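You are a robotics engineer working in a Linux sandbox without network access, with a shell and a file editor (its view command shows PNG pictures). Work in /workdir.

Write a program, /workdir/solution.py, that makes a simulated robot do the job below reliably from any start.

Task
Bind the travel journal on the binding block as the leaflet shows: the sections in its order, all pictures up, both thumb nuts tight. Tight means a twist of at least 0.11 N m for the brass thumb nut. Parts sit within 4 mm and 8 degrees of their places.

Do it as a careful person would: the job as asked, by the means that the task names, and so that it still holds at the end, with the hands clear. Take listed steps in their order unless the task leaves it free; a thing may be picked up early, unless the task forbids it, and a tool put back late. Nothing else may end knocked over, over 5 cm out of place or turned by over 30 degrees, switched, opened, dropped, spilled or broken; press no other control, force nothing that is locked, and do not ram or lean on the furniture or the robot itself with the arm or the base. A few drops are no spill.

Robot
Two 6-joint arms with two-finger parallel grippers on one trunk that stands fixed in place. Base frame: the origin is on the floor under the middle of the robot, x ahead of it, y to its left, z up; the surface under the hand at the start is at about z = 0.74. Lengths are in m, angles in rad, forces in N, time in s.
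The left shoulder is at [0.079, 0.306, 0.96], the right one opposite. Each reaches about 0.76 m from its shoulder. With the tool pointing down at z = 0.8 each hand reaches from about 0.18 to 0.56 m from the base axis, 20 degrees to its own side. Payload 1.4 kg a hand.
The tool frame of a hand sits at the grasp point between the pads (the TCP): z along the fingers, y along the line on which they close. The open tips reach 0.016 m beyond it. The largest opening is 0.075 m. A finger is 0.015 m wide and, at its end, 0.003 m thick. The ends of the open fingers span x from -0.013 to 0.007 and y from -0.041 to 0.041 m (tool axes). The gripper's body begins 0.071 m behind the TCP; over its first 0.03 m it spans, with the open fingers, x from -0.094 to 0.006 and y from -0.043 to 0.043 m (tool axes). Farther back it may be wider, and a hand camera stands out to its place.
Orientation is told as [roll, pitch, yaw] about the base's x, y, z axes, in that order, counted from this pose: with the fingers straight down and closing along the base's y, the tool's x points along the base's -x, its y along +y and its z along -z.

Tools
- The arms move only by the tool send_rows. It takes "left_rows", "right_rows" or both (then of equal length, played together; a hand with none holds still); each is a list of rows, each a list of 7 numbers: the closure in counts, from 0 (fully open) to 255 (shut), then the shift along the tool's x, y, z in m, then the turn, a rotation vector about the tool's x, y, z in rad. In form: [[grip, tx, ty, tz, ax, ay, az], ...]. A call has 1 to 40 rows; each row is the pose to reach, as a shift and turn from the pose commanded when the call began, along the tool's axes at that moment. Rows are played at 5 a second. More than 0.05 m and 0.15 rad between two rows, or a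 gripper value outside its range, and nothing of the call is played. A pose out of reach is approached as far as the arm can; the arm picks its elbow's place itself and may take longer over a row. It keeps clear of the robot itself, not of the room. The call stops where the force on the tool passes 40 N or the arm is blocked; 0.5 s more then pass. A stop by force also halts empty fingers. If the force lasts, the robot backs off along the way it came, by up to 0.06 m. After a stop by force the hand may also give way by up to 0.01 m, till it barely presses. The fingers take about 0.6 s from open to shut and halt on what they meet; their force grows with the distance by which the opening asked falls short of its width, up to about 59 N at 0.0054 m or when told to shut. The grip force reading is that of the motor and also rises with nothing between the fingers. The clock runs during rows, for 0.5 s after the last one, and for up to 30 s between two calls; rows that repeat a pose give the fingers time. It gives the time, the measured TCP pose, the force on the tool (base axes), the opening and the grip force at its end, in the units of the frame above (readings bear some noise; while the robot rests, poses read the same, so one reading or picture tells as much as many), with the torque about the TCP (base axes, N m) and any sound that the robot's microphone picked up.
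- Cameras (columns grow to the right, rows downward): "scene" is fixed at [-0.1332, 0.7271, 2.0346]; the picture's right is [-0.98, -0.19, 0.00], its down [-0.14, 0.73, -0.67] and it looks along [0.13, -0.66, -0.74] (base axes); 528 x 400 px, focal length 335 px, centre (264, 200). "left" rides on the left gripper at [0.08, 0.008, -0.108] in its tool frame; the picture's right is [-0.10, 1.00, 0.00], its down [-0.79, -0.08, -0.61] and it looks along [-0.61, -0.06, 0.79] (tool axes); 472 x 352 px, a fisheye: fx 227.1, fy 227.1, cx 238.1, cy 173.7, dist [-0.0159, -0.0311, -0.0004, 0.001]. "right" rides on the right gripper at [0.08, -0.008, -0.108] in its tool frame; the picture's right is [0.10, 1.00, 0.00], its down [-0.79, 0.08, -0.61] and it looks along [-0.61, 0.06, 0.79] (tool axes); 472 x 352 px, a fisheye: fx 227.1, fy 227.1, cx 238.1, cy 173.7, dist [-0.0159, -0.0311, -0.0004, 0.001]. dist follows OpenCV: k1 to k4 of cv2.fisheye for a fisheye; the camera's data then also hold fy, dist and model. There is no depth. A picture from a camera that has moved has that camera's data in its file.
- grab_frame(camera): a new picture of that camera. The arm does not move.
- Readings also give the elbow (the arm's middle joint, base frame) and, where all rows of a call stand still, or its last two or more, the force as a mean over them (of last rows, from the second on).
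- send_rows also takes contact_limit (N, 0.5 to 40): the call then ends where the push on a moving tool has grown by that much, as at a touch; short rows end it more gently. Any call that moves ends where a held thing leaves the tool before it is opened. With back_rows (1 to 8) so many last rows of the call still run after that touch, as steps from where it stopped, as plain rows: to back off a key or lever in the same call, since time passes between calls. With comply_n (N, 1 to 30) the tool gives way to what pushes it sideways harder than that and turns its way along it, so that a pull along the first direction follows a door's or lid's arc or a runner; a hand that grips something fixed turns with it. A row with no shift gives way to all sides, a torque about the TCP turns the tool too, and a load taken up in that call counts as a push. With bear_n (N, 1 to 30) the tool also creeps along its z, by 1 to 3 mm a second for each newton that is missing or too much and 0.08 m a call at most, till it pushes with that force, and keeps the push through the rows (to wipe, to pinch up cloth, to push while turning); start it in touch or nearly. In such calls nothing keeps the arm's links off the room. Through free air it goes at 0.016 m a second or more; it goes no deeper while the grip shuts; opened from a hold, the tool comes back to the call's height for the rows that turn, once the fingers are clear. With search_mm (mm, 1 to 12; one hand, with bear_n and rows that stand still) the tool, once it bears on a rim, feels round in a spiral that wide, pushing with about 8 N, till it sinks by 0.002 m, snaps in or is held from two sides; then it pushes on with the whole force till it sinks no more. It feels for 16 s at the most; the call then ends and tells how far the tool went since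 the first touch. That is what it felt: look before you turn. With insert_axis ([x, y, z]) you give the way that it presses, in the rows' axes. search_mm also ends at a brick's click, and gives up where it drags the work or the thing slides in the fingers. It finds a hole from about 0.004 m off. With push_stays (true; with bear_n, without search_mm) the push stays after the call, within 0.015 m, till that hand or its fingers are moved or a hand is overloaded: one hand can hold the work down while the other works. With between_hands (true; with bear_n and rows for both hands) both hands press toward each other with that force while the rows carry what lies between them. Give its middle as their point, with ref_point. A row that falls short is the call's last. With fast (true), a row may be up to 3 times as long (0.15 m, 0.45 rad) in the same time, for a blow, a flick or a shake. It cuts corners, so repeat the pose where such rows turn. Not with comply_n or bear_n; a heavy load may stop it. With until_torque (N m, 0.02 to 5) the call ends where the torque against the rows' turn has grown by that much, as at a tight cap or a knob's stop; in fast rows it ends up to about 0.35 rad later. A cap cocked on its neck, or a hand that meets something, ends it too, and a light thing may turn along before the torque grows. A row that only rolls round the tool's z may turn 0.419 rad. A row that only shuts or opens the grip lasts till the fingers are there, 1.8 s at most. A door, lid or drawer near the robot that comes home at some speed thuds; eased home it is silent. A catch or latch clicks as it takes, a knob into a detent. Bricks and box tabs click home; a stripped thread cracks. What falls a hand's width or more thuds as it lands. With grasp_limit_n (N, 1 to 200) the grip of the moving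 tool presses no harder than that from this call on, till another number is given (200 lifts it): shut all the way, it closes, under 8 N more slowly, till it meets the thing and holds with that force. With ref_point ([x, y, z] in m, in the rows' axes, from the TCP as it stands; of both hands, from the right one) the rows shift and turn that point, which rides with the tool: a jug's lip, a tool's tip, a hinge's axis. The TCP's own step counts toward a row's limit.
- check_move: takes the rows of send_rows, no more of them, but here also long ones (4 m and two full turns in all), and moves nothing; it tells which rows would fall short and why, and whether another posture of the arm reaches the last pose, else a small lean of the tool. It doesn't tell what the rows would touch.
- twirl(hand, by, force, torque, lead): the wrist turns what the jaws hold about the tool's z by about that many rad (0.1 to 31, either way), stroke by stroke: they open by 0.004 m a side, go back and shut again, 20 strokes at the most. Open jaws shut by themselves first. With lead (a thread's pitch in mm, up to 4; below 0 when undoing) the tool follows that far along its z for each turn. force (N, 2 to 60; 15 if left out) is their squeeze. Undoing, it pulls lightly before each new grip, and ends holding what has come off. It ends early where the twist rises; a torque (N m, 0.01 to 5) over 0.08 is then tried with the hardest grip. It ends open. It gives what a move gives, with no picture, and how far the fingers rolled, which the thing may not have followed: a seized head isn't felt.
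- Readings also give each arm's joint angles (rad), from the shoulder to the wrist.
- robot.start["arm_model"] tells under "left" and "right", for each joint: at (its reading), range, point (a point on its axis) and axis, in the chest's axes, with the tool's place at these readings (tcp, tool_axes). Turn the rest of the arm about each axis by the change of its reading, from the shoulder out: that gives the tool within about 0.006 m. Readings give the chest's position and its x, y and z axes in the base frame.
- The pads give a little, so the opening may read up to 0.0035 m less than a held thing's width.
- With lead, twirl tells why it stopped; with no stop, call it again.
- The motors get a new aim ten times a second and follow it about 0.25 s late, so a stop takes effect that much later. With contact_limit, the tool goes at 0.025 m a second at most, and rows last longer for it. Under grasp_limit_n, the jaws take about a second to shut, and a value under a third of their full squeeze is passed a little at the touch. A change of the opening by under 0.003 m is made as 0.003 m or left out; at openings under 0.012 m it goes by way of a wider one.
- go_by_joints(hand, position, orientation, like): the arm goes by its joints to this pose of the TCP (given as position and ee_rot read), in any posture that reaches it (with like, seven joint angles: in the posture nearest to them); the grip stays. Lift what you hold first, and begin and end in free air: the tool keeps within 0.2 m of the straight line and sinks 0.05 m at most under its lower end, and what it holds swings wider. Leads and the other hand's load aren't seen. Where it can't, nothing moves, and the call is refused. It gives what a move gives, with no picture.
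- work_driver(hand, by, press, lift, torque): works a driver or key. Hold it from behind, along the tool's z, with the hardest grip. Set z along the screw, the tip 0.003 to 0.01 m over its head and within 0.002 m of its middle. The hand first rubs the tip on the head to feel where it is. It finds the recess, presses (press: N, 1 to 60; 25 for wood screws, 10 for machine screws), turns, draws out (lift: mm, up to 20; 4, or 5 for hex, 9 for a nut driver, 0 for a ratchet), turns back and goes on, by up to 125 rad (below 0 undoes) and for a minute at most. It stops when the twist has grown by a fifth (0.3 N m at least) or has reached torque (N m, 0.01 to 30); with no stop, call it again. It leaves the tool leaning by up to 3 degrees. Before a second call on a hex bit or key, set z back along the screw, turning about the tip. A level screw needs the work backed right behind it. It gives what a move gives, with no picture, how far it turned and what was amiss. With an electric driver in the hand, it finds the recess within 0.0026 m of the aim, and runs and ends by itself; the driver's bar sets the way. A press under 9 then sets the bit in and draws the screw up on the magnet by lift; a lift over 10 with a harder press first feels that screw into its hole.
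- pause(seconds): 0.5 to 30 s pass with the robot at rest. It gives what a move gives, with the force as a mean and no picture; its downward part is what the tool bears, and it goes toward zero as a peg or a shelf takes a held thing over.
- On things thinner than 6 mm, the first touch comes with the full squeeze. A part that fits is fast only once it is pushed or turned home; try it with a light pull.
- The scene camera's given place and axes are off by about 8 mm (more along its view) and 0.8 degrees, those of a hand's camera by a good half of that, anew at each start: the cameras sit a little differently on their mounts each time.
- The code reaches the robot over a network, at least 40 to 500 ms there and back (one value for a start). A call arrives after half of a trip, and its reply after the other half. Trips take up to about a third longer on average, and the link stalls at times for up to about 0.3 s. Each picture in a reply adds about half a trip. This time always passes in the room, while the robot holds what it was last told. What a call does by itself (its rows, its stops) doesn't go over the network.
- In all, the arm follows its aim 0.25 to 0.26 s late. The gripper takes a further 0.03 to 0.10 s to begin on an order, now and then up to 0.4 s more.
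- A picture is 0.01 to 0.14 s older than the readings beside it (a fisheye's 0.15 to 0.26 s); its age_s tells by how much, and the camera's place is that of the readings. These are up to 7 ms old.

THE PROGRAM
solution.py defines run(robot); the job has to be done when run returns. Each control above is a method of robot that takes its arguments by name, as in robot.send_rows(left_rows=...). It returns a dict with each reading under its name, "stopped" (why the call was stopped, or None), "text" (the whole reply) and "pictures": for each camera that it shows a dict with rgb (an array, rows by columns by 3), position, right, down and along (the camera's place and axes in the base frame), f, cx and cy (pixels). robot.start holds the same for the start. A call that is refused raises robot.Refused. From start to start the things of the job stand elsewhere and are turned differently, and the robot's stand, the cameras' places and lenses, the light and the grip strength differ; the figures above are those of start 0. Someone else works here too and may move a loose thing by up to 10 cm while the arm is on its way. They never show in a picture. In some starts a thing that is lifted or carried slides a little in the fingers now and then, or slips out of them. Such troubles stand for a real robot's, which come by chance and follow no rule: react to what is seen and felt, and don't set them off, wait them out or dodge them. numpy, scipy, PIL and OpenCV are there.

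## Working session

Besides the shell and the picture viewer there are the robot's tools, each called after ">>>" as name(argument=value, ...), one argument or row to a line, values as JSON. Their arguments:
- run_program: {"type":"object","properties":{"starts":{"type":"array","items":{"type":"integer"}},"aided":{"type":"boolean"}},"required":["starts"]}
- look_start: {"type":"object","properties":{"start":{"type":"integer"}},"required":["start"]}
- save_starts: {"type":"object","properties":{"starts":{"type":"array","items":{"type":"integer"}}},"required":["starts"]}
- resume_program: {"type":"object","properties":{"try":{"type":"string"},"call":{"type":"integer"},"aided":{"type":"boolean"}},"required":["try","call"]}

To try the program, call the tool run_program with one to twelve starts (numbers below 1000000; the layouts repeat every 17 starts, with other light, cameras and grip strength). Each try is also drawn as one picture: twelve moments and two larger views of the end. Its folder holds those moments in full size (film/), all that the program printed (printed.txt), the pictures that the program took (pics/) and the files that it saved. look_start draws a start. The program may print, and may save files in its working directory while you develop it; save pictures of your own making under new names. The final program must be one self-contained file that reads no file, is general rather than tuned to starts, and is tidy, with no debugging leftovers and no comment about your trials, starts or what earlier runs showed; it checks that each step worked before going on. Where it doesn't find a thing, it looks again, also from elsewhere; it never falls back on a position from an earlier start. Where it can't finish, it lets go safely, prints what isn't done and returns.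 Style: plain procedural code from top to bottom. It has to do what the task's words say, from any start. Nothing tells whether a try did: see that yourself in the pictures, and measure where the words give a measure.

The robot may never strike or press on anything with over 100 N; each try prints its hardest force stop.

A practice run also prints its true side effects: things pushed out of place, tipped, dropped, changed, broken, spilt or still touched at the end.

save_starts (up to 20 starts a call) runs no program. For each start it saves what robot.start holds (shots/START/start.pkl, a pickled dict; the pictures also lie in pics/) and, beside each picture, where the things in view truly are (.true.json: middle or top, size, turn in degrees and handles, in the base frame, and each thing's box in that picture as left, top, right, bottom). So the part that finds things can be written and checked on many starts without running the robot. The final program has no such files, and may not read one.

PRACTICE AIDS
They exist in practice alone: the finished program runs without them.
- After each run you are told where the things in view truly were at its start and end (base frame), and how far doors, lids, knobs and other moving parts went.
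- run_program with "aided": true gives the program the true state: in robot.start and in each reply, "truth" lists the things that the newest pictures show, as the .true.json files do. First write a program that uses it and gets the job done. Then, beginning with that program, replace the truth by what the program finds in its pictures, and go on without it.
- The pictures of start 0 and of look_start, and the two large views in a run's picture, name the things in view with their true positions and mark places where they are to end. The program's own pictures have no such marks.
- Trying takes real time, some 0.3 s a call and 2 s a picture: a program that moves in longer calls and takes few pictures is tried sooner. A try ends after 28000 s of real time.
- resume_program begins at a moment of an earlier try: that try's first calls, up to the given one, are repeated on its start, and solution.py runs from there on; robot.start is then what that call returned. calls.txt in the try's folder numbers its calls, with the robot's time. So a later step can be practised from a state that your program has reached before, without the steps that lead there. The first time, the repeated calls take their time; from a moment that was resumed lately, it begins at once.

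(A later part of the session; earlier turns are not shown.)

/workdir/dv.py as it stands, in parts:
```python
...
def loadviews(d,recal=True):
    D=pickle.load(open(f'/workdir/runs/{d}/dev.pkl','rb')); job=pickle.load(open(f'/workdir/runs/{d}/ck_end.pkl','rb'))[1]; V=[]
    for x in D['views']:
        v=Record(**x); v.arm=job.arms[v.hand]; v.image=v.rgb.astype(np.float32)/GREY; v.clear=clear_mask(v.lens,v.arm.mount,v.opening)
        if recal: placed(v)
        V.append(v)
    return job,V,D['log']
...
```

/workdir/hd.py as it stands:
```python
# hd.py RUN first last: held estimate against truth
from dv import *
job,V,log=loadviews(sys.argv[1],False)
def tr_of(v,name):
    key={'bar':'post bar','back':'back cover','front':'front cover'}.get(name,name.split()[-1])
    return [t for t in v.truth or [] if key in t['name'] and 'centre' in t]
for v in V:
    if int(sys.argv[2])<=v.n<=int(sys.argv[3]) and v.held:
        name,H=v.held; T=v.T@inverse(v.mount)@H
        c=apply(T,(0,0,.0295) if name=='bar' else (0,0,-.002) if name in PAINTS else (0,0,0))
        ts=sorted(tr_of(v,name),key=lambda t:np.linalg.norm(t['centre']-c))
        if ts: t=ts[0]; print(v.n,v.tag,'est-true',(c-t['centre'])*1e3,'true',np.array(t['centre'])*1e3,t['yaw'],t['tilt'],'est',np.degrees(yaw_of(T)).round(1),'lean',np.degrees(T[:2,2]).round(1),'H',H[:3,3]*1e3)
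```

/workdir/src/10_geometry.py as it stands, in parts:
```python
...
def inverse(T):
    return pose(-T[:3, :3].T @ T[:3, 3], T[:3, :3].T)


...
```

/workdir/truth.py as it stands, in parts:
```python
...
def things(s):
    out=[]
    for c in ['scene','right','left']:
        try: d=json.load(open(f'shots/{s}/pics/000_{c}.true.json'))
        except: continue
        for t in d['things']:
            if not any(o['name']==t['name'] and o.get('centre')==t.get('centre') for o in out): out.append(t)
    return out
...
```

```bash
cd /workdir; for s in 2 14 16 9; do echo == $s; grep "SEARCH\|TEXT\|TRUE\|enter\|pick bar\|seated ->" runs/027_start$s/trace.txt | cut -c13-260; done
```

```text
== 2
 pick bar R c2.9 p[ 0.  0. 40.] t24 r0 y-0 via<508.5 39.7 775.0 y38.3 l0.0>
pick bar L c0.9 p[ 0.  0. 40.] t-16 r0 y180
enter  -> 0.004118
SEARCH 2 0 f5 w4 dt 17 moved [ -1.68  -1.59  -1.59 -34.92  -0.48  37.33] high -1.4 F [1.1, 3.5, 6.1]
TEXT the left tool went since the first touch: [0.0005, 0.0006, -0.0005]
TRUE [('bindi', [0.507, 0.015, 0.755], -97.0, 0), ('brass', [0.514, 0.085, 0.799], 86.0, 2)]
enter  -> 0.004152
SEARCH -2 0 f5 w4 dt 17 moved [ -0.02  -2.15  -3.69 -21.14 -21.4   10.67] high -3.5 F [-2.7, 0.7, 2.4]
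TEXT the left tool went since the first touch: [0.0, -0.0014, -0.0033]
TRUE [('bindi', [0.507, 0.015, 0.755], -97.0, 0), ('brass', [0.515, 0.087, 0.796], 84.0, 2)]
enter  -> 0.0005866
SEARCH 0 2 f5 w4 dt 17 moved [-0.28 -0.66 -1.07 -5.64 -1.72  2.54] high -4.5 F [-1.7, 2.2, 4.7]
TEXT the left tool went since the first touch: [0.0, -0.0008, 0.0]
TRUE [('bindi', [0.507, 0.015, 0.755], -96.0, 0), ('brass', [0.515, 0.086, 0.796], 84.0, 3)]
enter  -> 0.0004396
SEARCH 1.5 -1.5 f2 w4 dt 17 moved [-0.19  0.17  0.4   0.57  4.18 18.27] high -3.2 F [2.4, 2.8, 4.6]
TEXT the left tool went since the first touch: [0.0, 0.0003, 0.0001]
TRUE [('bindi', [0.507, 0.015, 0.755], -96.0, 0), ('brass', [0.514, 0.086, 0.796], 85.0, 4)]
enter  -> 0.003741
SEARCH -1.5 -1.5 f10 w4 dt 18 moved [  1.86  -4.02  -5.21 -37.14   6.05   2.73] high -5.5 F [-4.2, 3.2, 8.9]
TEXT the left tool went since the first touch: [0.0023, -0.0021, -0.0045]
TRUE [('bindi', [0.507, 0.015, 0.755], -96.0, 0), ('brass', [0.515, 0.086, 0.796], 84.0, 3)]
enter  -> 0.002411
SEARCH -1.5 1.5 f5 w3 dt 17 moved [  0.58  -2.54  -2.5  -10.91   8.23   5.52] high -4.1 F [-0.3, 2.7, 5.0]
TEXT the left tool went since the first touch: [0.0004, -0.0018, -0.0026]
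TRUE [('bindi', [0.507, 0.015, 0.755], -96.0, 0), ('brass', [0.515, 0.084, 0.796], 84.0, 6)]
enter  -> -0.0003493
SEARCH 0 0 f5 w4 dt 17 moved [ -0.49  -1.17   0.05 -22.9   -6.22   2.04] high -4.4 F [1.6, 1.2, 7.1]
TEXT the left tool went since the first touch: [0.0002, 0.0, -0.0001]
TRUE [('bindi', [0.507, 0.015, 0.755], -96.0, 0), ('brass', [0.515, 0.084, 0.796], 83.0, 7)]
 bar_is_seated -> True
== 14
 pick bar R c1.5 p[ 0.  0. 40.] t8 r0 y-0 via<406.8 27.1 775.0 y-29.1 l0.0>
pick bar L c0.1 p[ 0.  0. 40.] t8 r0 y-0
enter  -> 0.00402
SEARCH 2 0 f5 w4 dt 17 moved [-1.47 -1.77 -2.81 36.37 -9.93  9.09] high -2.8 F [2.5, 0.4, 7.6]
TEXT the left tool went since the first touch: [-0.0013, 0.0004, -0.0033]
TRUE [('bindi', [0.407, 0.027, 0.755], -74.0, 0), ('brass', [0.386, 0.095, 0.797], -75.0, 4)]
enter  -> 0.003499
SEARCH -2 0 f5 w4 dt 17 moved [ 0.38 -0.86 -0.35 16.59  9.16 10.23] high -0.9 F [-1.8, 2.8, 6.0]
TEXT the left tool went since the first touch: [0.0004, 0.0004, -0.0002]
TRUE [('bindi', [0.407, 0.027, 0.755], -74.0, 0), ('brass', [0.387, 0.098, 0.8], -75.0, 2)]
enter  -> 0.001939
SEARCH 0 2 f5 w4 dt 17 moved [-0.52 -2.22 -2.4   9.2   8.04  3.99] high -4.5 F [2.5, -0.6, 8.5]
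TEXT the left tool went since the first touch: [0.0, -0.0008, -0.0026]
TRUE [('bindi', [0.407, 0.027, 0.755], -74.0, 0), ('brass', [0.388, 0.096, 0.796], -75.0, 2)]
enter  -> 0.003907
SEARCH 1.5 -1.5 f2 w4 dt 17 moved [-4.24  3.29  0.01  4.77  8.08  8.34] high -0.1 F [-2.2, 0.7, 2.3]
TEXT the left tool went since the first touch: [-0.005, 0.0039, -0.0002]
TRUE [('bindi', [0.407, 0.027, 0.755], -74.0, 0), ('brass', [0.381, 0.098, 0.8], -74.0, 2)]
enter  -> 0.003517
SEARCH -1.5 -1.5 f10 w4 dt 17 moved [ 0.43 -0.73 -0.68  7.55 11.88 14.11] high -1.2 F [-0.4, 2.6, 10.0]
TEXT the left tool went since the first touch: [0.0005, 0.0003, -0.0002]
TRUE [('bindi', [0.407, 0.027, 0.755], -74.0, 0), ('brass', [0.386, 0.096, 0.8], -74.0, 2)]
enter  -> 0.003279
SEARCH -1.5 1.5 f5 w3 dt 17 moved [-0.2   0.26 -0.49  1.77  2.11 -2.98] high -1.2 F [-1.4, 0.5, 2.6]
TEXT the left tool went since the first touch: [-0.0002, -0.0001, -0.0001]
TRUE [('bindi', [0.407, 0.027, 0.755], -74.0, 0), ('brass', [0.388, 0.099, 0.8], -75.0, 1)]
enter  -> 0.003874
SEARCH 0 0 f5 w4 dt 17 moved [ 0.05 -2.27 -1.2  25.12  1.47 -2.13] high -1.4 F [-1.2, 1.8, 5.0]
TEXT the left tool went since the first touch: [0.0013, -0.0001, -0.0005]
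TRUE [('bindi', [0.407, 0.027, 0.755], -74.0, 0), ('brass', [0.389, 0.095, 0.799], -75.0, 3)]
 bar_is_seated -> False
== 16
 pick bar R c2.2 p[ 0.  0. 40.] t32 r0 y180 via<396.3 127.1 775.0 y-86.7 l0.0>
pick bar L c0.0 p[ 0.  0. 40.] t8 r0 y-0
enter  -> 0.002893
SEARCH 2 0 f5 w4 dt 17 moved [ 0.96 -2.59 -0.37  6.27  9.09  4.82] high -1.5 F [-2.3, 1.6, 3.2]
TEXT the left tool went since the first touch: [0.0007, -0.0016, -0.0001]
TRUE [('bindi', [0.407, 0.175, 0.755], -101.0, 0), ('brass', [0.42, 0.243, 0.8], 74.0, 1)]
enter  -> 0.002648
SEARCH -2 0 f5 w4 dt 17 moved [ 1.29 -1.61 -0.06 10.18  0.62 19.04] high -1.4 F [1.4, 1.1, 4.2]
TEXT the left tool went since the first touch: [0.0012, -0.0003, -0.0003]
TRUE [('bindi', [0.407, 0.175, 0.755], -101.0, 0), ('brass', [0.422, 0.248, 0.799], 75.0, 2)]
enter  -> 0.002482
SEARCH 0 2 f5 w4 dt 17 moved [ 1.05 -2.   -0.11 23.77 18.24 28.56] high -1.5 F [0.7, 0.7, 7.3]
TEXT the left tool went since the first touch: [0.0008, -0.0002, -0.0006]
TRUE [('bindi', [0.407, 0.175, 0.755], -101.0, 0), ('brass', [0.422, 0.246, 0.799], 75.0, 3)]
enter  -> 0.002813
SEARCH 1.5 -1.5 f2 w4 dt 17 moved [ 3.19 -0.39  0.76  2.52 20.3  -4.75] high -0.4 F [-0.6, 0.3, 3.4]
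TEXT the left tool went since the first touch: [0.0029, -0.0026, 0.0005]
TRUE [('bindi', [0.407, 0.175, 0.755], -101.0, 0), ('brass', [0.42, 0.242, 0.8], 73.0, 1)]
enter  -> 0.002639
SEARCH -1.5 -1.5 f10 w4 dt 17 moved [  0.29  -1.95  -0.41 -10.03   7.02  15.71] high -1.8 F [-0.9, 1.2, 9.0]
TEXT the left tool went since the first touch: [0.0008, 0.0, -0.0001]
TRUE [('bindi', [0.407, 0.175, 0.755], -101.0, 0), ('brass', [0.419, 0.249, 0.8], 75.0, 0)]
enter  -> 0.002552
SEARCH -1.5 1.5 f5 w3 dt 17 moved [  0.76  -0.77  -0.   -10.18   5.64  -7.81] high -1.5 F [-2.6, 1.2, 7.1]
TEXT the left tool went since the first touch: [0.0004, 0.0003, 0.0002]
TRUE [('bindi', [0.407, 0.175, 0.755], -101.0, 0), ('brass', [0.422, 0.248, 0.8], 73.0, 1)]
enter  -> 0.003042
SEARCH 0 0 f5 w4 dt 17 moved [-1.03 -2.13 -0.32 27.46 -4.35 17.43] high -1.1 F [1.6, 0.5, 4.0]
TEXT the left tool went since the first touch: [-0.0001, -0.0007, 0.0]
TRUE [('bindi', [0.407, 0.175, 0.755], -101.0, 0), ('brass', [0.42, 0.247, 0.8], 74.0, 3)]
 bar_is_seated -> False
== 9
 pick bar R c2.5 p[ 0.  0. 40.] t32 r0 y-0 via<484.4 116.2 775.0 y45.7 l0.0>
pick bar L c0.1 p[ 0.  0. 40.] t8 r0 y-0
enter  -> -0.001064
SEARCH 2 0 f5 w4 dt 17 moved [-0.13 -0.36  0.1   9.94 -3.93  2.  ] high -5.0 F [3.0, 0.7, 5.4]
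TEXT the left tool went since the first touch: [0.0, -0.0004, 0.0002]
TRUE [('bindi', [0.486, 0.167, 0.755], -89.0, 0), ('brass', [0.484, 0.24, 0.796], 92.0, 1)]
enter  -> 0.003013
SEARCH -2 0 f5 w4 dt 17 moved [ 0.41 -1.15  0.75 27.65  7.59 17.73] high -0.3 F [-0.4, 2.1, 5.0]
TEXT the left tool went since the first touch: [-0.0006, 0.0002, 0.0001]
TRUE [('bindi', [0.486, 0.167, 0.755], -89.0, 0), ('brass', [0.483, 0.243, 0.8], 93.0, 2)]
enter  -> -0.001028
SEARCH 0 2 f5 w4 dt 17 moved [ 0.8  -1.3  -0.44 -6.06  4.15 -0.11] high -5.4 F [-1.9, -0.9, 4.2]
TEXT the left tool went since the first touch: [0.0005, 0.0004, 0.0]
TRUE [('bindi', [0.486, 0.167, 0.755], -89.0, 0), ('brass', [0.485, 0.24, 0.796], 92.0, 0)]
enter  -> 0.003525
SEARCH 1.5 -1.5 f2 w4 dt 17 moved [ 2.13 -1.27 -3.9  22.29  7.17  0.29] high -4.4 F [2.0, 1.0, 4.2]
TEXT the left tool went since the first touch: [0.0017, -0.0005, -0.004]
TRUE [('bindi', [0.486, 0.167, 0.755], -89.0, 0), ('brass', [0.484, 0.239, 0.796], 92.0, 2)]
enter  -> 0.003132
SEARCH -1.5 -1.5 f10 w4 dt 17 moved [ -0.57  -0.4   -0.12   6.56 -10.42  10.59] high -1.0 F [1.0, -0.1, 7.2]
TEXT the left tool went since the first touch: [-0.0003, 0.0, 0.0002]
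TRUE [('bindi', [0.486, 0.167, 0.755], -89.0, 0), ('brass', [0.483, 0.242, 0.8], 92.0, 2)]
enter  -> 0.002888
SEARCH -1.5 1.5 f5 w3 dt 17 moved [-0.25  1.18 -0.12 11.33 -8.77  0.92] high -1.3 F [1.1, -2.3, 7.3]
TEXT the left tool went since the first touch: [-0.0005, -0.0008, 0.0001]
TRUE [('bindi', [0.486, 0.167, 0.755], -89.0, 0), ('brass', [0.483, 0.242, 0.8], 92.0, 2)]
enter  -> 0.00285
SEARCH 0 0 f5 w4 dt 17 moved [-0.36  0.38 -0.38 13.96  2.15  9.57] high -1.6 F [-2.6, 1.8, 5.1]
TEXT the left tool went since the first touch: [-0.0003, 0.0012, 0.0003]
TRUE [('bindi', [0.486, 0.167, 0.755], -89.0, 0), ('brass', [0.483, 0.243, 0.8], 93.0, 2)]
 bar_is_seated -> False
```

```bash
cd /workdir && for s in 16 9 14; do echo == $s; python hd.py 027_start$s 60 160 | grep "look_at_block\|pick" | cut -c1-150; grep "see block\|settle" runs/027_start$s/trace.txt | tail -15 | awk '/see block/ {printf "%s %s %s %s %s | ", $1,$7,$8,$9,$10} /settle/ {print $NF}'; done
```

```text
== 16
81 pick: est-true [-0.72  3.56 -0.22] true [ 613. -265.  782.] 134.0 1 est 133.8 lean [ 1.  -0.5] H [19.7   0.22 44.19]
84 look_at_block: est-true [-1.07  1.68  2.13] true [395. 124. 815.] -86.0 1 est -86.6 lean [0.4 0.8] H [19.99 -0.17 44.03]
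96 pick: est-true [ 2.03 -0.16  1.32] true [394. 126. 816.] -86.0 1 est -82.0 lean [ 0.7 -0.3] H [ 4.33 -0.01 50.69]
100 look_at_block: est-true [ 1.48 -0.52 -1.21] true [417. 249. 815.] 74.0 1 est 78.3 lean [ 0.6 -0.2] H [ 4.33 -0.01 50.69]
110 look_at_block: est-true [ 2.56  1.37 -0.49] true [417. 247. 813.] 74.0 1 est 78.1 lean [ 0.5 -0.3] H [ 2.81 -0.5  50.9 ]
118 look_at_block: est-true [ 1.55  1.41 -1.05] true [418. 247. 813.] 74.0 1 est 78.4 lean [ 0.5 -0.3] H [ 2.81 -0.5  50.9 ]
126 look_at_block: est-true [ 2.02  0.2  -0.47] true [419. 248. 814.] 74.0 1 est 78.4 lean [ 0.5 -0.2] H [ 2.81 -0.5  50.9 ]
134 look_at_block: est-true [ 1.27  1.28 -0.36] true [420. 246. 814.] 73.0 1 est 78.2 lean [ 0.4 -0. ] H [ 2.81 -0.5  50.9 ]
142 look_at_block: est-true [1.98 1.57 0.3 ] true [418. 246. 813.] 73.0 1 est 78.3 lean [0.6 0. ] H [ 2.81 -0.5  50.9 ]
150 look_at_block: est-true [ 1.29  0.81 -0.48] true [420. 247. 814.] 73.0 1 est 77.9 lean [ 0.2 -0. ] H [ 2.81 -0.5  50.9 ]
100 <407.1 176.3 769.0 y-101.7 | 0.7139
110 <408.0 176.3 769.1 y-101.7 | 0.7041
118 <407.5 176.6 768.9 y-101.7 | 0.356
126 <406.5 176.1 769.1 y-101.8 | 0.4632
134 <407.2 176.8 769.4 y-101.8 | 0.284
142 <407.6 176.6 769.7 y-101.7 | 0.512
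150 <407.2 176.5 769.3 y-101.8 | 0.332
160 174.8 768.8 y-101.5 l0.0> | == 9
66 pick: est-true [ 0.69 -0.45  0.49] true [485. 117. 817.] -133.0 1 est 46.4 lean [0.5 0. ] H [ 3.86 -0.25 50.1 ]
69 look_at_block: est-true [ 0.05 -1.02  0.15] true [483. 240. 815.] 92.0 1 est -89.0 lean [ 0.1 -0.1] H [ 4.01 -0.25 50.09]
77 look_at_block: est-true [-0.44 -1.67  0.61] true [480. 240. 811.] 92.0 0 est -89.5 lean [ 0.8 -0.3] H [ 3.73 -0.04 50.12]
85 look_at_block: est-true [ 0.47 -1.49  0.18] true [483. 240. 812.] 92.0 1 est -89.2 lean [ 0. -0.] H [ 3.59  0.09 50.14]
93 look_at_block: est-true [ 0.64 -1.39  0.26] true [483. 241. 814.] 92.0 1 est -89.2 lean [ 0. -0.] H [ 3.62 -0.04 50.13]
101 look_at_block: est-true [-0.05 -0.6  -0.02] true [485. 239. 815.] 92.0 1 est -89.4 lean [-0.3  0.2] H [ 3.64 -0.02 50.12]
109 look_at_block: est-true [-1.04 -1.42 -0.6 ] true [481. 240. 812.] 92.0 1 est -89.2 lean [ 0.6 -0. ] H [ 3.62 -0.04 50.12]
118 look_at_block: est-true [-0.38 -0.01 -1.23] true [482. 238. 814.] 92.0 1 est -89.1 lean [ 0.6 -0. ] H [ 3.5   0.1  50.14]
69 <485.1 166.3 770.0 y-89.0 | 0.6958
77 <484.5 165.6 770.3 y-89.2 | 0.2719
85 <484.8 166.2 770.0 y-89.1 | 0.9957
93 <485.1 166.0 770.5 y-89.1 | 0.7913
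101 <485.2 166.4 770.3 y-89.2 | 0.9035
109 <483.8 166.2 769.1 y-89.2 | 0.9292
118 <484.4 167.2 769.1 y-89.0 | 0.1105
129 166.4 769.2 y-89.0 l0.0> | == 14
63 pick: est-true [1.43 0.1  1.39] true [403.  29. 816.] -29.0 1 est -27.2 lean [0.1 0.4] H [ 5.38  0.03 50.44]
66 look_at_block: est-true [1.29 0.57 0.13] true [385.  97. 814.] -76.0 2 est -74.2 lean [ 0.4 -0.3] H [ 5.55 -0.23 50.41]
76 look_at_block: est-true [1.96 1.26 0.98] true [385.  97. 812.] -75.0 1 est -73.7 lean [-0.  -0.2] H [ 5.22 -0.04 50.46]
85 look_at_block: est-true [ 0.43  0.35 -0.09] true [386.  97. 815.] -75.0 1 est -74.1 lean [0.  0.1] H [ 5.22 -0.04 50.46]
95 look_at_block: est-true [0.4  0.67 0.09] true [386.  97. 814.] -75.0 1 est -73.9 lean [ 0.2 -0.2] H [ 5.36  0.05 50.43]
103 look_at_block: est-true [ 1.68 -0.1   0.52] true [382.  98. 813.] -75.0 2 est -74.1 lean [ 0.4 -0.3] H [ 5.17  0.06 50.46]
111 look_at_block: est-true [0.77 0.79 0.79] true [386.  97. 813.] -75.0 1 est -73.8 lean [ 0.1 -0.1] H [ 5.98  0.16 50.35]
119 look_at_block: est-true [1.59 0.65 0.64] true [385.  96. 814.] -75.0 2 est -74.2 lean [ 0.2 -0.1] H [ 5.11  0.08 50.46]
66 <407.1 27.4 771.1 y-74.0 | 0.7685
76 <407.7 27.7 771.3 y-74.0 | 0.9086
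85 <406.7 27.3 771.2 y-74.0 | 0.2964
95 <407.2 27.3 771.2 y-74.0 | 0.1543
103 <407.7 26.8 771.4 y-74.0 | 0.9044
111 <406.8 26.6 771.5 y-74.2 | 0.8742
119 <407.9 27.1 771.5 y-74.0 | 0.3777
129 27.0 769.6 y-74.1 l0.0> | 
```

```bash
cd /workdir && cat ov.py; sed -n 140,223p src/40_models.py; grep -A14 "via<396" runs/027_start16/trace.txt | tail -3; sed -n '/pick bar L/,/pick ->/p' runs/027_start16/trace.txt | cut -c1-120
```

```text
# ov.py RUN:n[:name] ... overlay of the held (or named) thing's fit
from dv import *
ims=[]; cache={}
for a in sys.argv[1:]:
    run,n,*name=a.split(':')
    if run not in cache: cache[run]=loadviews(run,False)[1]
    v=min(cache[run],key=lambda v:abs(v.n-int(n)))
    name,T=(name[0],v.things[name[0]]) if name else (v.held[0],v.T@inverse(v.mount)@v.held[1])
    f=fit_flat(v,T,outline_of(name),(0.003,0.003,0.002,0.03,0.03,0.01),(6,4,3,2)) if name in FLAT_THINGS else fit_small(v,T,kind_of(name))
    E=outline_of(name)(apply(inverse(f.T),v.T[:3,3])); P=project(v,apply(f.T,np.vstack([e.points for e in E])))
    print(a,name,round(f.support,2),round(f.seen,2),mm(f.T),vars(f).get('merit'))
    c=(P.max(0)+P.min(0))/2; r=min(max((P.max(0)-P.min(0)).max()*0.62,30),170); c=np.clip(c,r,(472-r,352-r))
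    ims.append(draw(v,[(P,(255,0,0))]+fitpts(v,f),sc=220/r,box=(c[0]-r,c[1]-r,2*r,2*r),mask=False))
sheet(ims,'v/a.png',3)
        if steep > 0:
            edge.points[:, 2] = back if steep > 1.2 else 0.7 * face + 0.3 * back
            edge.sigma = 0.35 + min(steep, 0.6)
        edges.append(edge)
    return edges


def nut_outline(eye):
    end = np.copysign(NUT_HEIGHT / 2, eye[2])
    edges = rod_edges(np.zeros(3), NUT_RADIUS, -0.005, 0.005, eye, like_brass, 0.5)
    edges.append(arc_edge((0, 0, end), NUT_RADIUS, arc_toward(-eye, 13, 1.35), 1, like_brass))
    edges.append(arc_edge((0, 0, -end), NUT_RADIUS, arc_toward(eye, 9, 1.35), 1, like_brass, 0.7))
    if abs(unit(eye)[2]) > 0.5:
        edges.append(arc_edge((0, 0, end), 0.0028, np.arange(10) * np.pi / 5, -1, like_brighter))
    return edges


def washer_outline(eye):
    top = (0, 0, WASHER_HEIGHT / 2)
    return [arc_edge(top, WASHER_RADIUS, arc_toward(-eye, 24, 3.01), 1, like_any),
            arc_edge(top, 0.0034, arc_toward(-eye, 9, 1.9), -1, like_brighter)]


def kind_of(name):
    return "plate" if name in PAINTS else name.split()[-1]


def outline_of(name):
    if name in PAINTS:
        return plate_outline(name)
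    return {"block": block_outline(True), "bar": bar_outline, "nut": nut_outline, "washer": washer_outline}[kind_of(name)]


def boxes_of(name):
    """Boxes, each as its lowest and highest corner, that hold a thing."""
    if name in PAINTS:
        return [(np.r_[-PLATE_HALF, -thickness(name)], np.r_[PLATE_HALF, 0])]
    if name == "block":
        return [(np.r_[-BLOCK_HALF, TABLE_Z - BLOCK_Z], np.r_[BLOCK_HALF, BLOCK_BASE]),
                ((-0.09, -0.034, BLOCK_BASE), (-0.057, 0.034, 0)), ((-0.057, -0.022, BLOCK_BASE), (0.087, 0.022, 0))]
    if name == "bar":
        return [(np.r_[-BAR_HALF, 0], np.r_[BAR_HALF, BAR_THICKNESS])] + [
            ((-POST_RADIUS, y - POST_RADIUS, 0), (POST_RADIUS, y + POST_RADIUS, POST_TOP)) for y in (POST_Y, -POST_Y)]
    half = np.array((NUT_RADIUS, NUT_RADIUS, NUT_HEIGHT / 2) if kind_of(name) == "nut" else
                    (WASHER_RADIUS, WASHER_RADIUS, WASHER_HEIGHT / 2))
    return [(-half, half)]


def corners_of(name):
    return np.vstack([box_corners(*box) for box in boxes_of(name)])


def paint_misses(colour):
    """How unlike each paint a colour is, allowing for more or less light and for sheen."""
    gains, sheens = [a.reshape(-1, 1) for a in np.meshgrid(np.geomspace(0.55, 1.7, 40), np.arange(-30, 61, 5))]
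    odd = (np.log(gains[:, 0]) / 0.2) ** 2 + (sheens[:, 0] / 15) ** 2
    return {name: ((((np.clip(gains * paint + sheens, 0, 255) - colour) / (4 + 0.025 * colour)) ** 2).sum(1) + odd).min()
            for name, paint in PAINTS.items()}


def colour_at(view, points):
    """The middle colour at those points that the view shows, or None."""
    pixels = project(view, points)
    shown = sample(view.clear, pixels) > 0.99
    return np.median(sample(view.image, pixels)[shown], 0) * GREY if shown.sum() >= 4 else None


def has_paint(view, T, name):
    colour = colour_at(view, apply(T, plate_marks(name)[0][1]))
    misses = paint_misses(colour) if colour is not None else None
    return misses is not None and misses[name] < min(misses.values()) + 3


def spot_flat(view, name, z, spread):
    """Looks all over a picture for the block or a plate that lies at about this height."""
    plan = from_above(view, z + (BLOCK_BASE / 2 if name == "block" else 0), 0.0025)
    best = None
    for T in match_pattern(plan, block_marks() if name == "block" else plate_marks(name), np.arange(48) * np.pi / 24):
        T[2, 3] = z
        fit = fit_outline(view, T, outline_of(name), spread, (10, 7, 5, 3, 2, 2))
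        if fit.support > 0.6 and fit.seen > 0.55 and (best is None or fit.count > best.count):
            if name == "block" or has_paint(view, fit.T, name):
                best = fit
    return best
  84    226  put_down 
  86    231   see_held  -> 0.0004125
  89    238 plan_move  -> L c0.0 p[ 0.  0. 40.] t8 r0 y-0
  89    238 pick bar L c0.0 p[ 0.  0. 40.] t8 r0 y-0
  92    249  fit_small  -> fit s0.78 v1.00 m0.75 <397.6 124.6 769.3 y-82.0 l0.3>
  92    249  see bar -> <397.6 125.0 770.0 y-82.0 l0.3>
  93    253  settle  -> 0.6757
  94    255  shut -> 40.9
  96    257  see_held  -> 0
  96    257  pick -> True
```

```bash
cd /workdir && sed -n '/^def like_paint/,/^def spot_flat/p' src/20_camera.py; sed -n '/^def fit_small/,/^def spot_small/p' src/42_spotting.py; grep -n "^STANDING" src/*.py
```

```text
def like_paint(colour, dimmest=0.6, brightest=1.55, spread=0.09, sheens=(0,)):
    """Rates colours by their nearness to a paint under dimmer or brighter light, which may burn it out."""
    gains = np.geomspace(dimmest, brightest, 2 + int(np.log(brightest / dimmest) / 0.12))
    shades = np.vstack([np.hypot(gains[:, None] * colour, sheen) for sheen in sheens])
    shades = (np.minimum(shades, 255) / GREY).astype(np.float32)
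    sizes = (shades ** 2).sum(1)
    scales = (spread * np.sqrt(sizes) + 0.04) ** -2

    def rate(values):
        misses = ((values ** 2).sum(-1)[..., None] - 2 * values @ shades.T + sizes) * scales
        return np.exp(-0.5 * misses.min(-1))
    return rate


def highest(level):
    """Rates the parts of each profile by a level, from its lowest to its highest."""
    low, high = level.min(-1, keepdims=True), level.max(-1, keepdims=True)
    return 0.05 + 0.95 * (level - low) / (high - low + 1e-3)


def like_any(values):
    return np.ones(values.shape[:-1], np.float32)


def like_darker(values):
    return highest(-values.sum(-1))


def like_brighter(values):
    return highest(values.sum(-1))


def brassiness(values):
    return values @ np.float32([0.8, 0.4, -1.2]) / (values.sum(-1) + 0.3) ** 0.75


def like_brass(values):
    return highest(brassiness(values))


def finger_edges(opening):
    edges = []
    for sign in (1, -1):
        corners = (FINGER_OUTLINE + (0, opening / 2, 0)) * (1, sign, 1)
        outward = [(0, sign, 0), (0, sign, 0), (0, 0, 1), (0, -sign, 0), (0, -sign, 0), (0, -sign, 0)]
        for a, b, out in zip(corners[:-1], corners[1:], outward):
            trim = 0.08 if np.linalg.norm(b - a) > 0.004 else 0.1
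            edges.append(line_edge(a + trim * (b - a), b - trim * (b - a), out, like_darker, 0.003))
    return edges


def find_mount(view, nominal, opening):
    """The camera's true place on its hand, from the fingers in a picture with a light background."""
    own = Record(image=view.image, lens=view.lens, T=np.eye(4), clear=np.ones(view.image.shape[:2], np.float32))
    edges = finger_edges(opening)
    lever = np.eye(6)
    lever[:3, 3:] = np.cross(np.eye(3), inverse(nominal)[:3, 3]).T
    spread = lever @ np.diag([0.0035] * 3 + [0.005] * 3) ** 2 @ lever.T
    fit = fit_outline(own, inverse(nominal), lambda eye: edges, spread, (18, 12, 8, 5, 3, 2, 2))
    return inverse(fit.T), fit.support


# ---------------------------------------------------------------- searching a picture for a flat pattern

WORK_AREA = np.array([[0.12, -0.66], [0.86, 0.66]])


def patch(u0, u1, v0, v1, step=0.008):
    """Points spread over a rectangle."""
    u, v = np.meshgrid(*[np.linspace(a, b, 1 + int(round((b - a) / step))) for a, b in ((u0, u1), (v0, v1))])
    return np.stack([u.ravel(), v.ravel(), 0 * u.ravel()], 1)


def border(u0, u1, v0, v1, step=0.012):
    return np.vstack([patch(u0, u1, v0, v0, step), patch(u0, u1, v1, v1, step),
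                      patch(u0, u0, v0, v1, step), patch(u1, u1, v0, v1, step)])


def from_above(view, z, cell, area=WORK_AREA, farthest=0.5):
    """The picture laid out on the level plane at height z."""
    low = np.maximum(area[0], view.T[:2, 3] - farthest)
    high = np.maximum(np.minimum(area[1], view.T[:2, 3] + farthest), low + 4 * cell)
    x, y = np.meshgrid(np.arange(low[0], high[0], cell), np.arange(low[1], high[1], cell), indexing="ij")
    points = np.stack([x, y, np.full(x.shape, z)], -1)
    pixels = project(view, points)
    clear = (sample(view.clear, pixels) > 0.99) & (np.linalg.norm(points - view.T[:3, 3], axis=-1) < farthest)
    return Record(image=sample(view.image, pixels), clear=clear.astype(np.float32), points=points, cell=cell)


def match_pattern(plan, marks, yaws, count=2, stride=2):
    """The best flat poses of a pattern in a plan. Each mark is a colour rating, its points and its weight."""
    maps = [rate(plan.image) * plan.clear for rate, _, _ in marks]
    size = np.linalg.norm(marks[0][1], axis=1).max()
    box = 2 * int(size / plan.cell) + 1
    filled = cv2.boxFilter(maps[0], -1, (box, box), normalize=False, borderType=cv2.BORDER_CONSTANT) * plan.cell ** 2
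    spots = np.argwhere(filled[::stride, ::stride] > 0.25 * len(marks[0][1]) * 0.008 ** 2) * stride
    if not len(spots):
        return []
    pad = int(max(np.linalg.norm(points, axis=1).max() for _, points, _ in marks) / plan.cell) + 2
    width = plan.clear.shape[1] + 2 * pad
    clear, maps = np.pad(plan.clear, pad).ravel(), [np.pad(m, pad).ravel() for m in maps]
    origins = (spots + pad) @ (width, 1)
    scores = np.zeros((len(spots), len(yaws)))
    for k, yaw in enumerate(yaws):
        for values, (_, points, weight) in zip(maps, marks):
            at = origins[:, None] + np.round((points @ turn((0, 0, yaw)).T)[:, :2] / plan.cell).astype(int) @ (width, 1)
            seen = clear[at].mean(1)
            scores[:, k] += weight * values[at].mean(1) / np.maximum(seen, 0.65 if weight > 0 else 0.3)
    found = []
    for _ in range(count):
        spot, k = np.unravel_index(scores.argmax(), scores.shape)
        if scores[spot, k] > 0.3:
            found.append(flat_pose(*plan.points[tuple(spots[spot])], yaws[k]))
        near = np.linalg.norm(spots - spots[spot], axis=1) * plan.cell < 0.6 * size
        scores[np.ix_(near, np.abs(wrap(yaws - yaws[k])) < 0.7)] = 0
    return found
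def fit_small(view, T, kind, spread=STANDING):
    """Fits a small part's outline; its merit, from 0 to 1, counts edges and colours."""
    lying = abs(T[2, 2]) < 0.7
    spread = np.r_[spread[:5], 0.3] if lying and kind == "nut" else spread
    scale = view.lens.f / np.linalg.norm(T[:3, 3] - view.T[:3, 3])
    fit = fit_outline(view, T, outline_of(kind), spread, (max(0.004 * scale, 3), max(0.0025 * scale, 2.5), 2, 2))
    fit.merit = fit.support * material_fit(view, fit.T, kind) * min(fit.seen / 0.8, 1) if fit.count else 0.0
    return fit


def spot_small(view, kind):
src/42_spotting.py:12:STANDING = np.array([0.004, 0.004, 0.002, 0.005, 0.005, 0.08])
```

```bash
cd /workdir && sed -n '/^def line_edge/,/^def like_paint/p' src/20_camera.py | head -130; python ov.py 027_start16:92:bar 027_start16:96 027_start16:100 027_start14:66 027_start9:69 027_start2:73
```

```text
def line_edge(a, b, outward, like, spacing=0.004, sigma=0.35):
    """Sample points of a straight edge; like() rates the colour expected on its inner side."""
    a, b = np.array(a, float), np.array(b, float)
    count = max(2, int(round(np.linalg.norm(b - a) / spacing)))
    points = a + ((np.arange(count) + 0.5) / count)[:, None] * (b - a)
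    return Record(points=points, tangents=np.tile(unit(b - a), (count, 1)),
                  outward=np.tile(unit(outward), (count, 1)), like=like, sigma=sigma)


def arc_edge(centre, radius, angles, sense, like, sigma=0.35):
    """Sample points of a circle about z; sense is 1 for a disc's rim and -1 for a hole's."""
    radial = np.stack([np.cos(angles), np.sin(angles), np.zeros(len(angles))], 1)
    return Record(points=np.array(centre, float) + radius * radial, tangents=np.cross(UP, radial),
                  outward=sense * radial, like=like, sigma=sigma)


def find_edges(view, T, edges, reach):
    """Searches across each modelled edge point for the picture's edge."""
    sizes = [len(e.points) for e in edges]
    local = np.vstack([e.points for e in edges])
    points = apply(T, local)
    at = project(view, points)
    along = unit(project(view, points + 1e-4 * np.vstack([e.tangents for e in edges]) @ T[:3, :3].T) - at)
    out = project(view, points + 1e-4 * np.vstack([e.outward for e in edges]) @ T[:3, :3].T) - at
    normal = along[:, ::-1] * (-1, 1)
    normal = normal * np.where((normal * out).sum(1) < 0, -1, 1)[:, None]
    steps = np.arange(-np.ceil(reach) - 2.5, np.ceil(reach) + 2.6, 0.5)
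    grid = at[:, None] + steps[None, :, None] * normal[:, None]
    profile = sum(sample(view.image, grid + k * along[:, None]) for k in (-0.8, 0, 0.8)) / 3
    strength = np.linalg.norm(profile[:, 4:] - profile[:, :-4], axis=2)[:, 2:-2]
    likeness = np.vstack([e.like(p) for e, p in zip(edges, np.split(profile, np.cumsum(sizes)[:-1]))])
    clear = sample(view.clear, grid) > 0.99
    offsets = steps[5:-5]
    before, peak, after = strength[:, :-2], strength[:, 1:-1], strength[:, 2:]
    inner, outer = likeness[:, 1:-9], likeness[:, 9:-1]
    score = np.sqrt(peak) * inner * (1.15 - np.minimum(outer / (inner + 1e-3), 1))
    score *= (peak >= before) & (peak > after) & (peak > 0.07) & clear[:, 3:-7] & clear[:, 7:-3]
    score *= (inner > 0.15) * np.exp(-0.5 * (offsets / (0.8 * reach)) ** 2)
    rows, best = np.arange(len(at)), score.argmax(1)
    a, b, c = before[rows, best], peak[rows, best], after[rows, best]
    shift = offsets[best] + 0.25 * (a - c) / np.minimum(a - 2 * b + c, -1e-6)
    middle = len(steps) // 2
    visible = clear[:, middle - 3:middle + 4].all(1)
    found = visible & (score[rows, best] > 0)
    sigma = np.repeat([e.sigma for e in edges], sizes) * np.hypot(1, 0.2 / np.maximum(b, 1e-3))
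    return Record(local=local[found], pixels=(at + shift[:, None] * normal)[found], normal=normal[found],
                  sigma=sigma[found], visible=int(visible.sum()), total=len(at),
                  edge=np.repeat(np.arange(len(edges)), sizes)[found])


def edge_errors(view, T, found):
    """Pixel errors of the found edge points, and how they change as the pose is nudged."""
    points = apply(T, found.local)
    at = project(view, points)
    slope = np.stack([((project(view, points + 1e-5 * e) - at) * found.normal).sum(1) / 1e-5 for e in np.eye(3)], 1)
    return ((found.pixels - at) * found.normal).sum(1), np.hstack([slope, np.cross(points - T[:3, 3], slope)])


def fit_outline(view, T, outline, spread, reaches=(6, 4, 2.5, 2)):
    """Moves a pose till the outline lies on the picture's edges.

    outline(eye) gives the edges for a camera at eye in the thing's frame; spread holds how far
    the pose may be off (six standard deviations, or their covariance).
    """
    spread = np.asarray(spread, float)
    prior = np.zeros((7, 7))
    prior[:6, :6] = np.diag(spread ** -2.0) if spread.ndim == 1 else np.linalg.inv(spread)
    prior[6, 6] = 0.1 ** -2
    guess, swell = T, 0.0
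    for reach in reaches:
        found = find_edges(view, T, outline(apply(inverse(T), view.T[:3, 3])), reach)
        if len(found.local) < 6:
            return Record(T=guess, support=0.0, seen=found.visible / found.total, count=0, info=np.zeros((6, 6)))
        for scale in (reach, 0.5 * reach, max(0.25 * reach, 0.6)):
            errors, slopes = edge_errors(view, T, found)
            errors, slopes = errors - swell, np.c_[slopes, np.ones(len(errors))]
            weights = 1 / ((1 + (errors / scale) ** 2) ** 2 * (found.sigma ** 2 + (0.2 * scale) ** 2))
            info = slopes.T @ (slopes * weights[:, None])
            step = np.linalg.solve(info + prior, slopes.T @ (weights * errors) - prior @ np.r_[difference(T, guess), swell])
            T, swell = nudged(T, step[:6]), swell + step[6]
    good = np.abs(edge_errors(view, T, found)[0] - swell) < 0.9
    info = info[:6, :6] - np.outer(info[:6, 6], info[6, :6]) / (info[6, 6] + prior[6, 6])
    return Record(T=T, support=good.sum() / max(found.visible, 1), seen=found.visible / found.total,
                  count=int(good.sum()), info=info, found=found, good=good)


def worth(fit):
    return fit.count * fit.support ** 2


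def fit_flat(view, T, outline, spread, reaches=(8, 5, 3, 2, 2)):
    """Fits a plate or the block. Their edges run side by side, so a fit that is not good is tried from nearby too."""
    fits = [fit_outline(view, T, outline, spread, reaches)]
    for u, v in ((0, 0), (4, 0), (-4, 0), (8, 0), (-8, 0), (0, 4), (0, -4)) if fits[0].support < 0.93 else ():
        fits.append(fit_outline(view, T @ pose((u / 1000, v / 1000, 0)), outline, spread, (12, 8, 5, 3, 2, 2)))
    return max(fits, key=lambda fit: worth(fit) * (1.15 if fit is fits[0] else 1))


def like_paint(colour, dimmest=0.6, brightest=1.55, spread=0.09, sheens=(0,)):
027_start16:92:bar bar 0.79 1.0 [397.6 124.6 769.2 -81.9] 0.7561064426126806
027_start16:96 bar 0.68 0.72 [395.9 123.9 787.3 -86.8] 0.5420895722201641
027_start16:100 bar 0.65 0.72 [418.8 250.3 783.6  73.5] 0.5833333333333333
027_start14:66 bar 0.75 0.7 [386.2  98.1 785.8 -74.9] 0.6527777777777777
027_start9:69 bar 0.8 0.72 [483.2 239.5 786.9 -88.7] 0.7222222222222222
027_start2:73 bar 0.91 0.59 [515.3  88.1 785.3 -96. ] 0.6666666666666666
```

View /workdir/v/a.png

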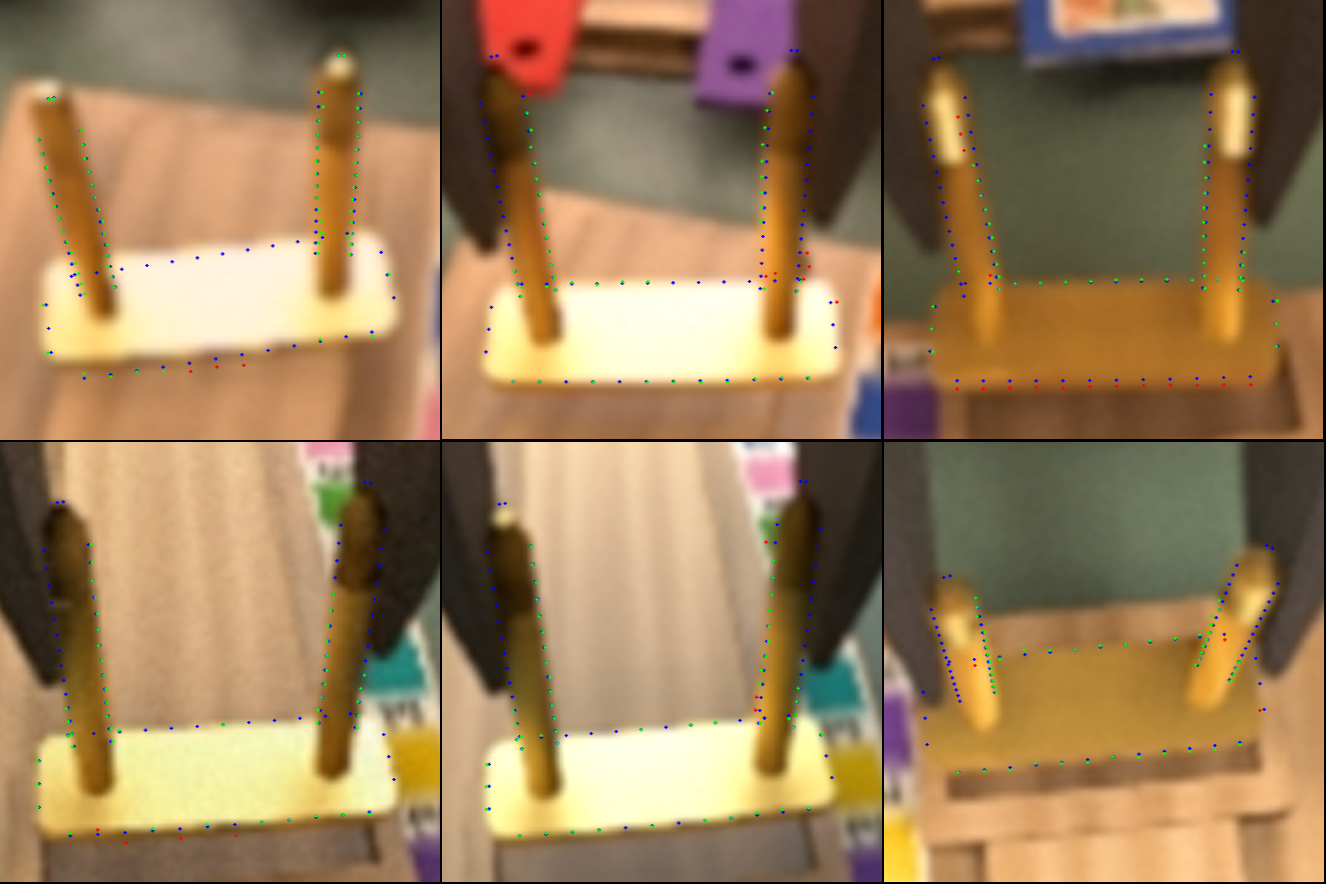

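```bash
cd /workdir && cat > bv.py <<'E'
# collects the views that show the bar close by, with its true pose
from dv import *
out=[]
for run in sorted(glob.glob('runs/02[0267]_*')):
    run=run[5:]
    try: job,V,log=loadviews(run,False)
    except Exception as e: print(run,e); continue
    k=0
    for v in V:
        if 'bar' not in v.things and not (v.held and v.held[0]=='bar'): continue
        t=[t for t in v.truth or [] if 'post bar' in t['name'] and 'centre' in t]
        if not t or 'back' not in v.things or v.things['back'][2,3]>0.765 or t[0]['tilt']>8: continue
        held=bool(v.held and v.held[0]=='bar')
        if v.held and not held: continue
        T=v.T@inverse(v.mount)@v.held[1] if held else v.things['bar']
        if np.linalg.norm(v.T[:3,3]-T[:3,3])>0.26 or 'survey' in v.tag: continue
        if held and k>3: continue
        k+=held
        out.append(Record(run=run,n=v.n,tag=v.tag,rgb=v.rgb,T=v.T,lens=v.lens,clear=v.clear,guess=T,held=held,true=t[0],tool=v.T@inverse(v.mount)))
pickle.dump(out,open('bv.pkl','wb')); print(len(out),sum(v.held for v in out))
E
python bv.py; sed -n 1,60p src/42_spotting.py
```

```text
147 63


# ---------------------------------------------------------------- spotting the small parts

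TRAY_Z, BOARD_Z, PEG_Z = 0.744, 0.748, 0.756
LYING_BAR = pose((0, 0, 0.009), turn((0, np.radians(97), 0)))
LYING_NUT = pose((0, 0, NUT_RADIUS), turn((0, np.pi / 2, 0)))
BAR_INSIDE = np.vstack([patch(-0.005, 0.005, -0.022, 0.022, 0.01) + (0, 0, 0.003),
                        [(0, y, z) for y in (POST_Y, -POST_Y) for z in np.linspace(0.014, 0.054, 6)]])
BAR_OUTSIDE = np.vstack([border(-0.015, 0.015, -0.033, 0.033, 0.015), [(0, y, 0.068) for y in (POST_Y, -POST_Y)],
                         [(0, y, z) for y in (-0.028, 0, 0.028) for z in (0.03, 0.05)]])
STANDING = np.array([0.004, 0.004, 0.002, 0.005, 0.005, 0.08])


def step_up(x):
    return np.clip(0.5 + x, 0, 1)


def brass_share(image):
    """How surely each pixel shows brass rather than wood, paint or the table."""
    red = image[..., 0] + 0.02
    green, depth = image[..., 1] / red, (1.25 * image[..., 1] - image[..., 2]) / red
    return (step_up((depth - 0.545) / 0.06) * step_up((0.95 - green) / 0.08) * step_up((green - 0.585) / 0.05)
            * step_up((red - 0.4) / 0.2)).astype(np.float32)


def ring(radius, z, count=10):
    angles = np.arange(count) * 2 * np.pi / count
    return np.stack([radius * np.cos(angles), radius * np.sin(angles), np.full(count, z)], 1)


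def brass_blobs(view):
    """The middle pixel of each patch of brass nearby, and its area in square millimetres."""
    share = cv2.GaussianBlur(brass_share(view.image), (0, 0), 1.0) * view.clear
    _, _, stats, middles = cv2.connectedComponentsWithStats((share > 0.4).astype(np.uint8))
    away = np.linalg.norm(on_plane(view, middles[1:], BOARD_Z) - view.T[:3, 3], axis=1)
    areas = stats[1:, cv2.CC_STAT_AREA] * (1000 * away / view.lens.f) ** 2
    return share, [(pixel, area) for pixel, area, d in zip(middles[1:], areas, away) if d < 0.42 and 25 < area < 3000]


def dark_spots(view, z):
    """Places at this height where a dark spot has a brighter, warm ring all round it."""
    plan = from_above(view, z, 0.001, farthest=0.36)
    grey = cv2.GaussianBlur(plan.image.sum(-1), (0, 0), 1.0)
    steps = np.round(ring(5.5, 0, 8)[:, :2]).astype(int)
    around = np.sort([np.roll(grey * plan.clear, step, (0, 1)) for step in steps], 0)
    warm = cv2.blur(plan.image[..., 0] - plan.image[..., 2], (11, 11)) > 0.2
    depth = (around[1] - cv2.blur(grey, (3, 3))) / (around[4] + 0.3) * warm * (around[0] > 0) * plan.clear
    peaks = np.argwhere((depth > 0.04) & (depth == cv2.dilate(depth, np.ones((9, 9), np.uint8))))
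    return [plan.points[i, j] for i, j in sorted(peaks.tolist(), key=lambda at: -depth[at[0], at[1]])[:12]]


def bar_guesses(view, share, pixel):
    """The standing and the lying pose that best cover a patch of brass."""
    guesses = []
    places = on_plane(view, pixel, TABLE_Z + 0.01) + patch(-0.035, 0.035, -0.035, 0.035, 0.0035) - 0.01 * UP
    for stance, span in ((np.eye(4), np.pi), (LYING_BAR, 2 * np.pi)):
        best = []
        for yaw in np.arange(0, span, np.pi / 15):
            T = flat_pose(0, 0, 0, yaw) @ stance
```

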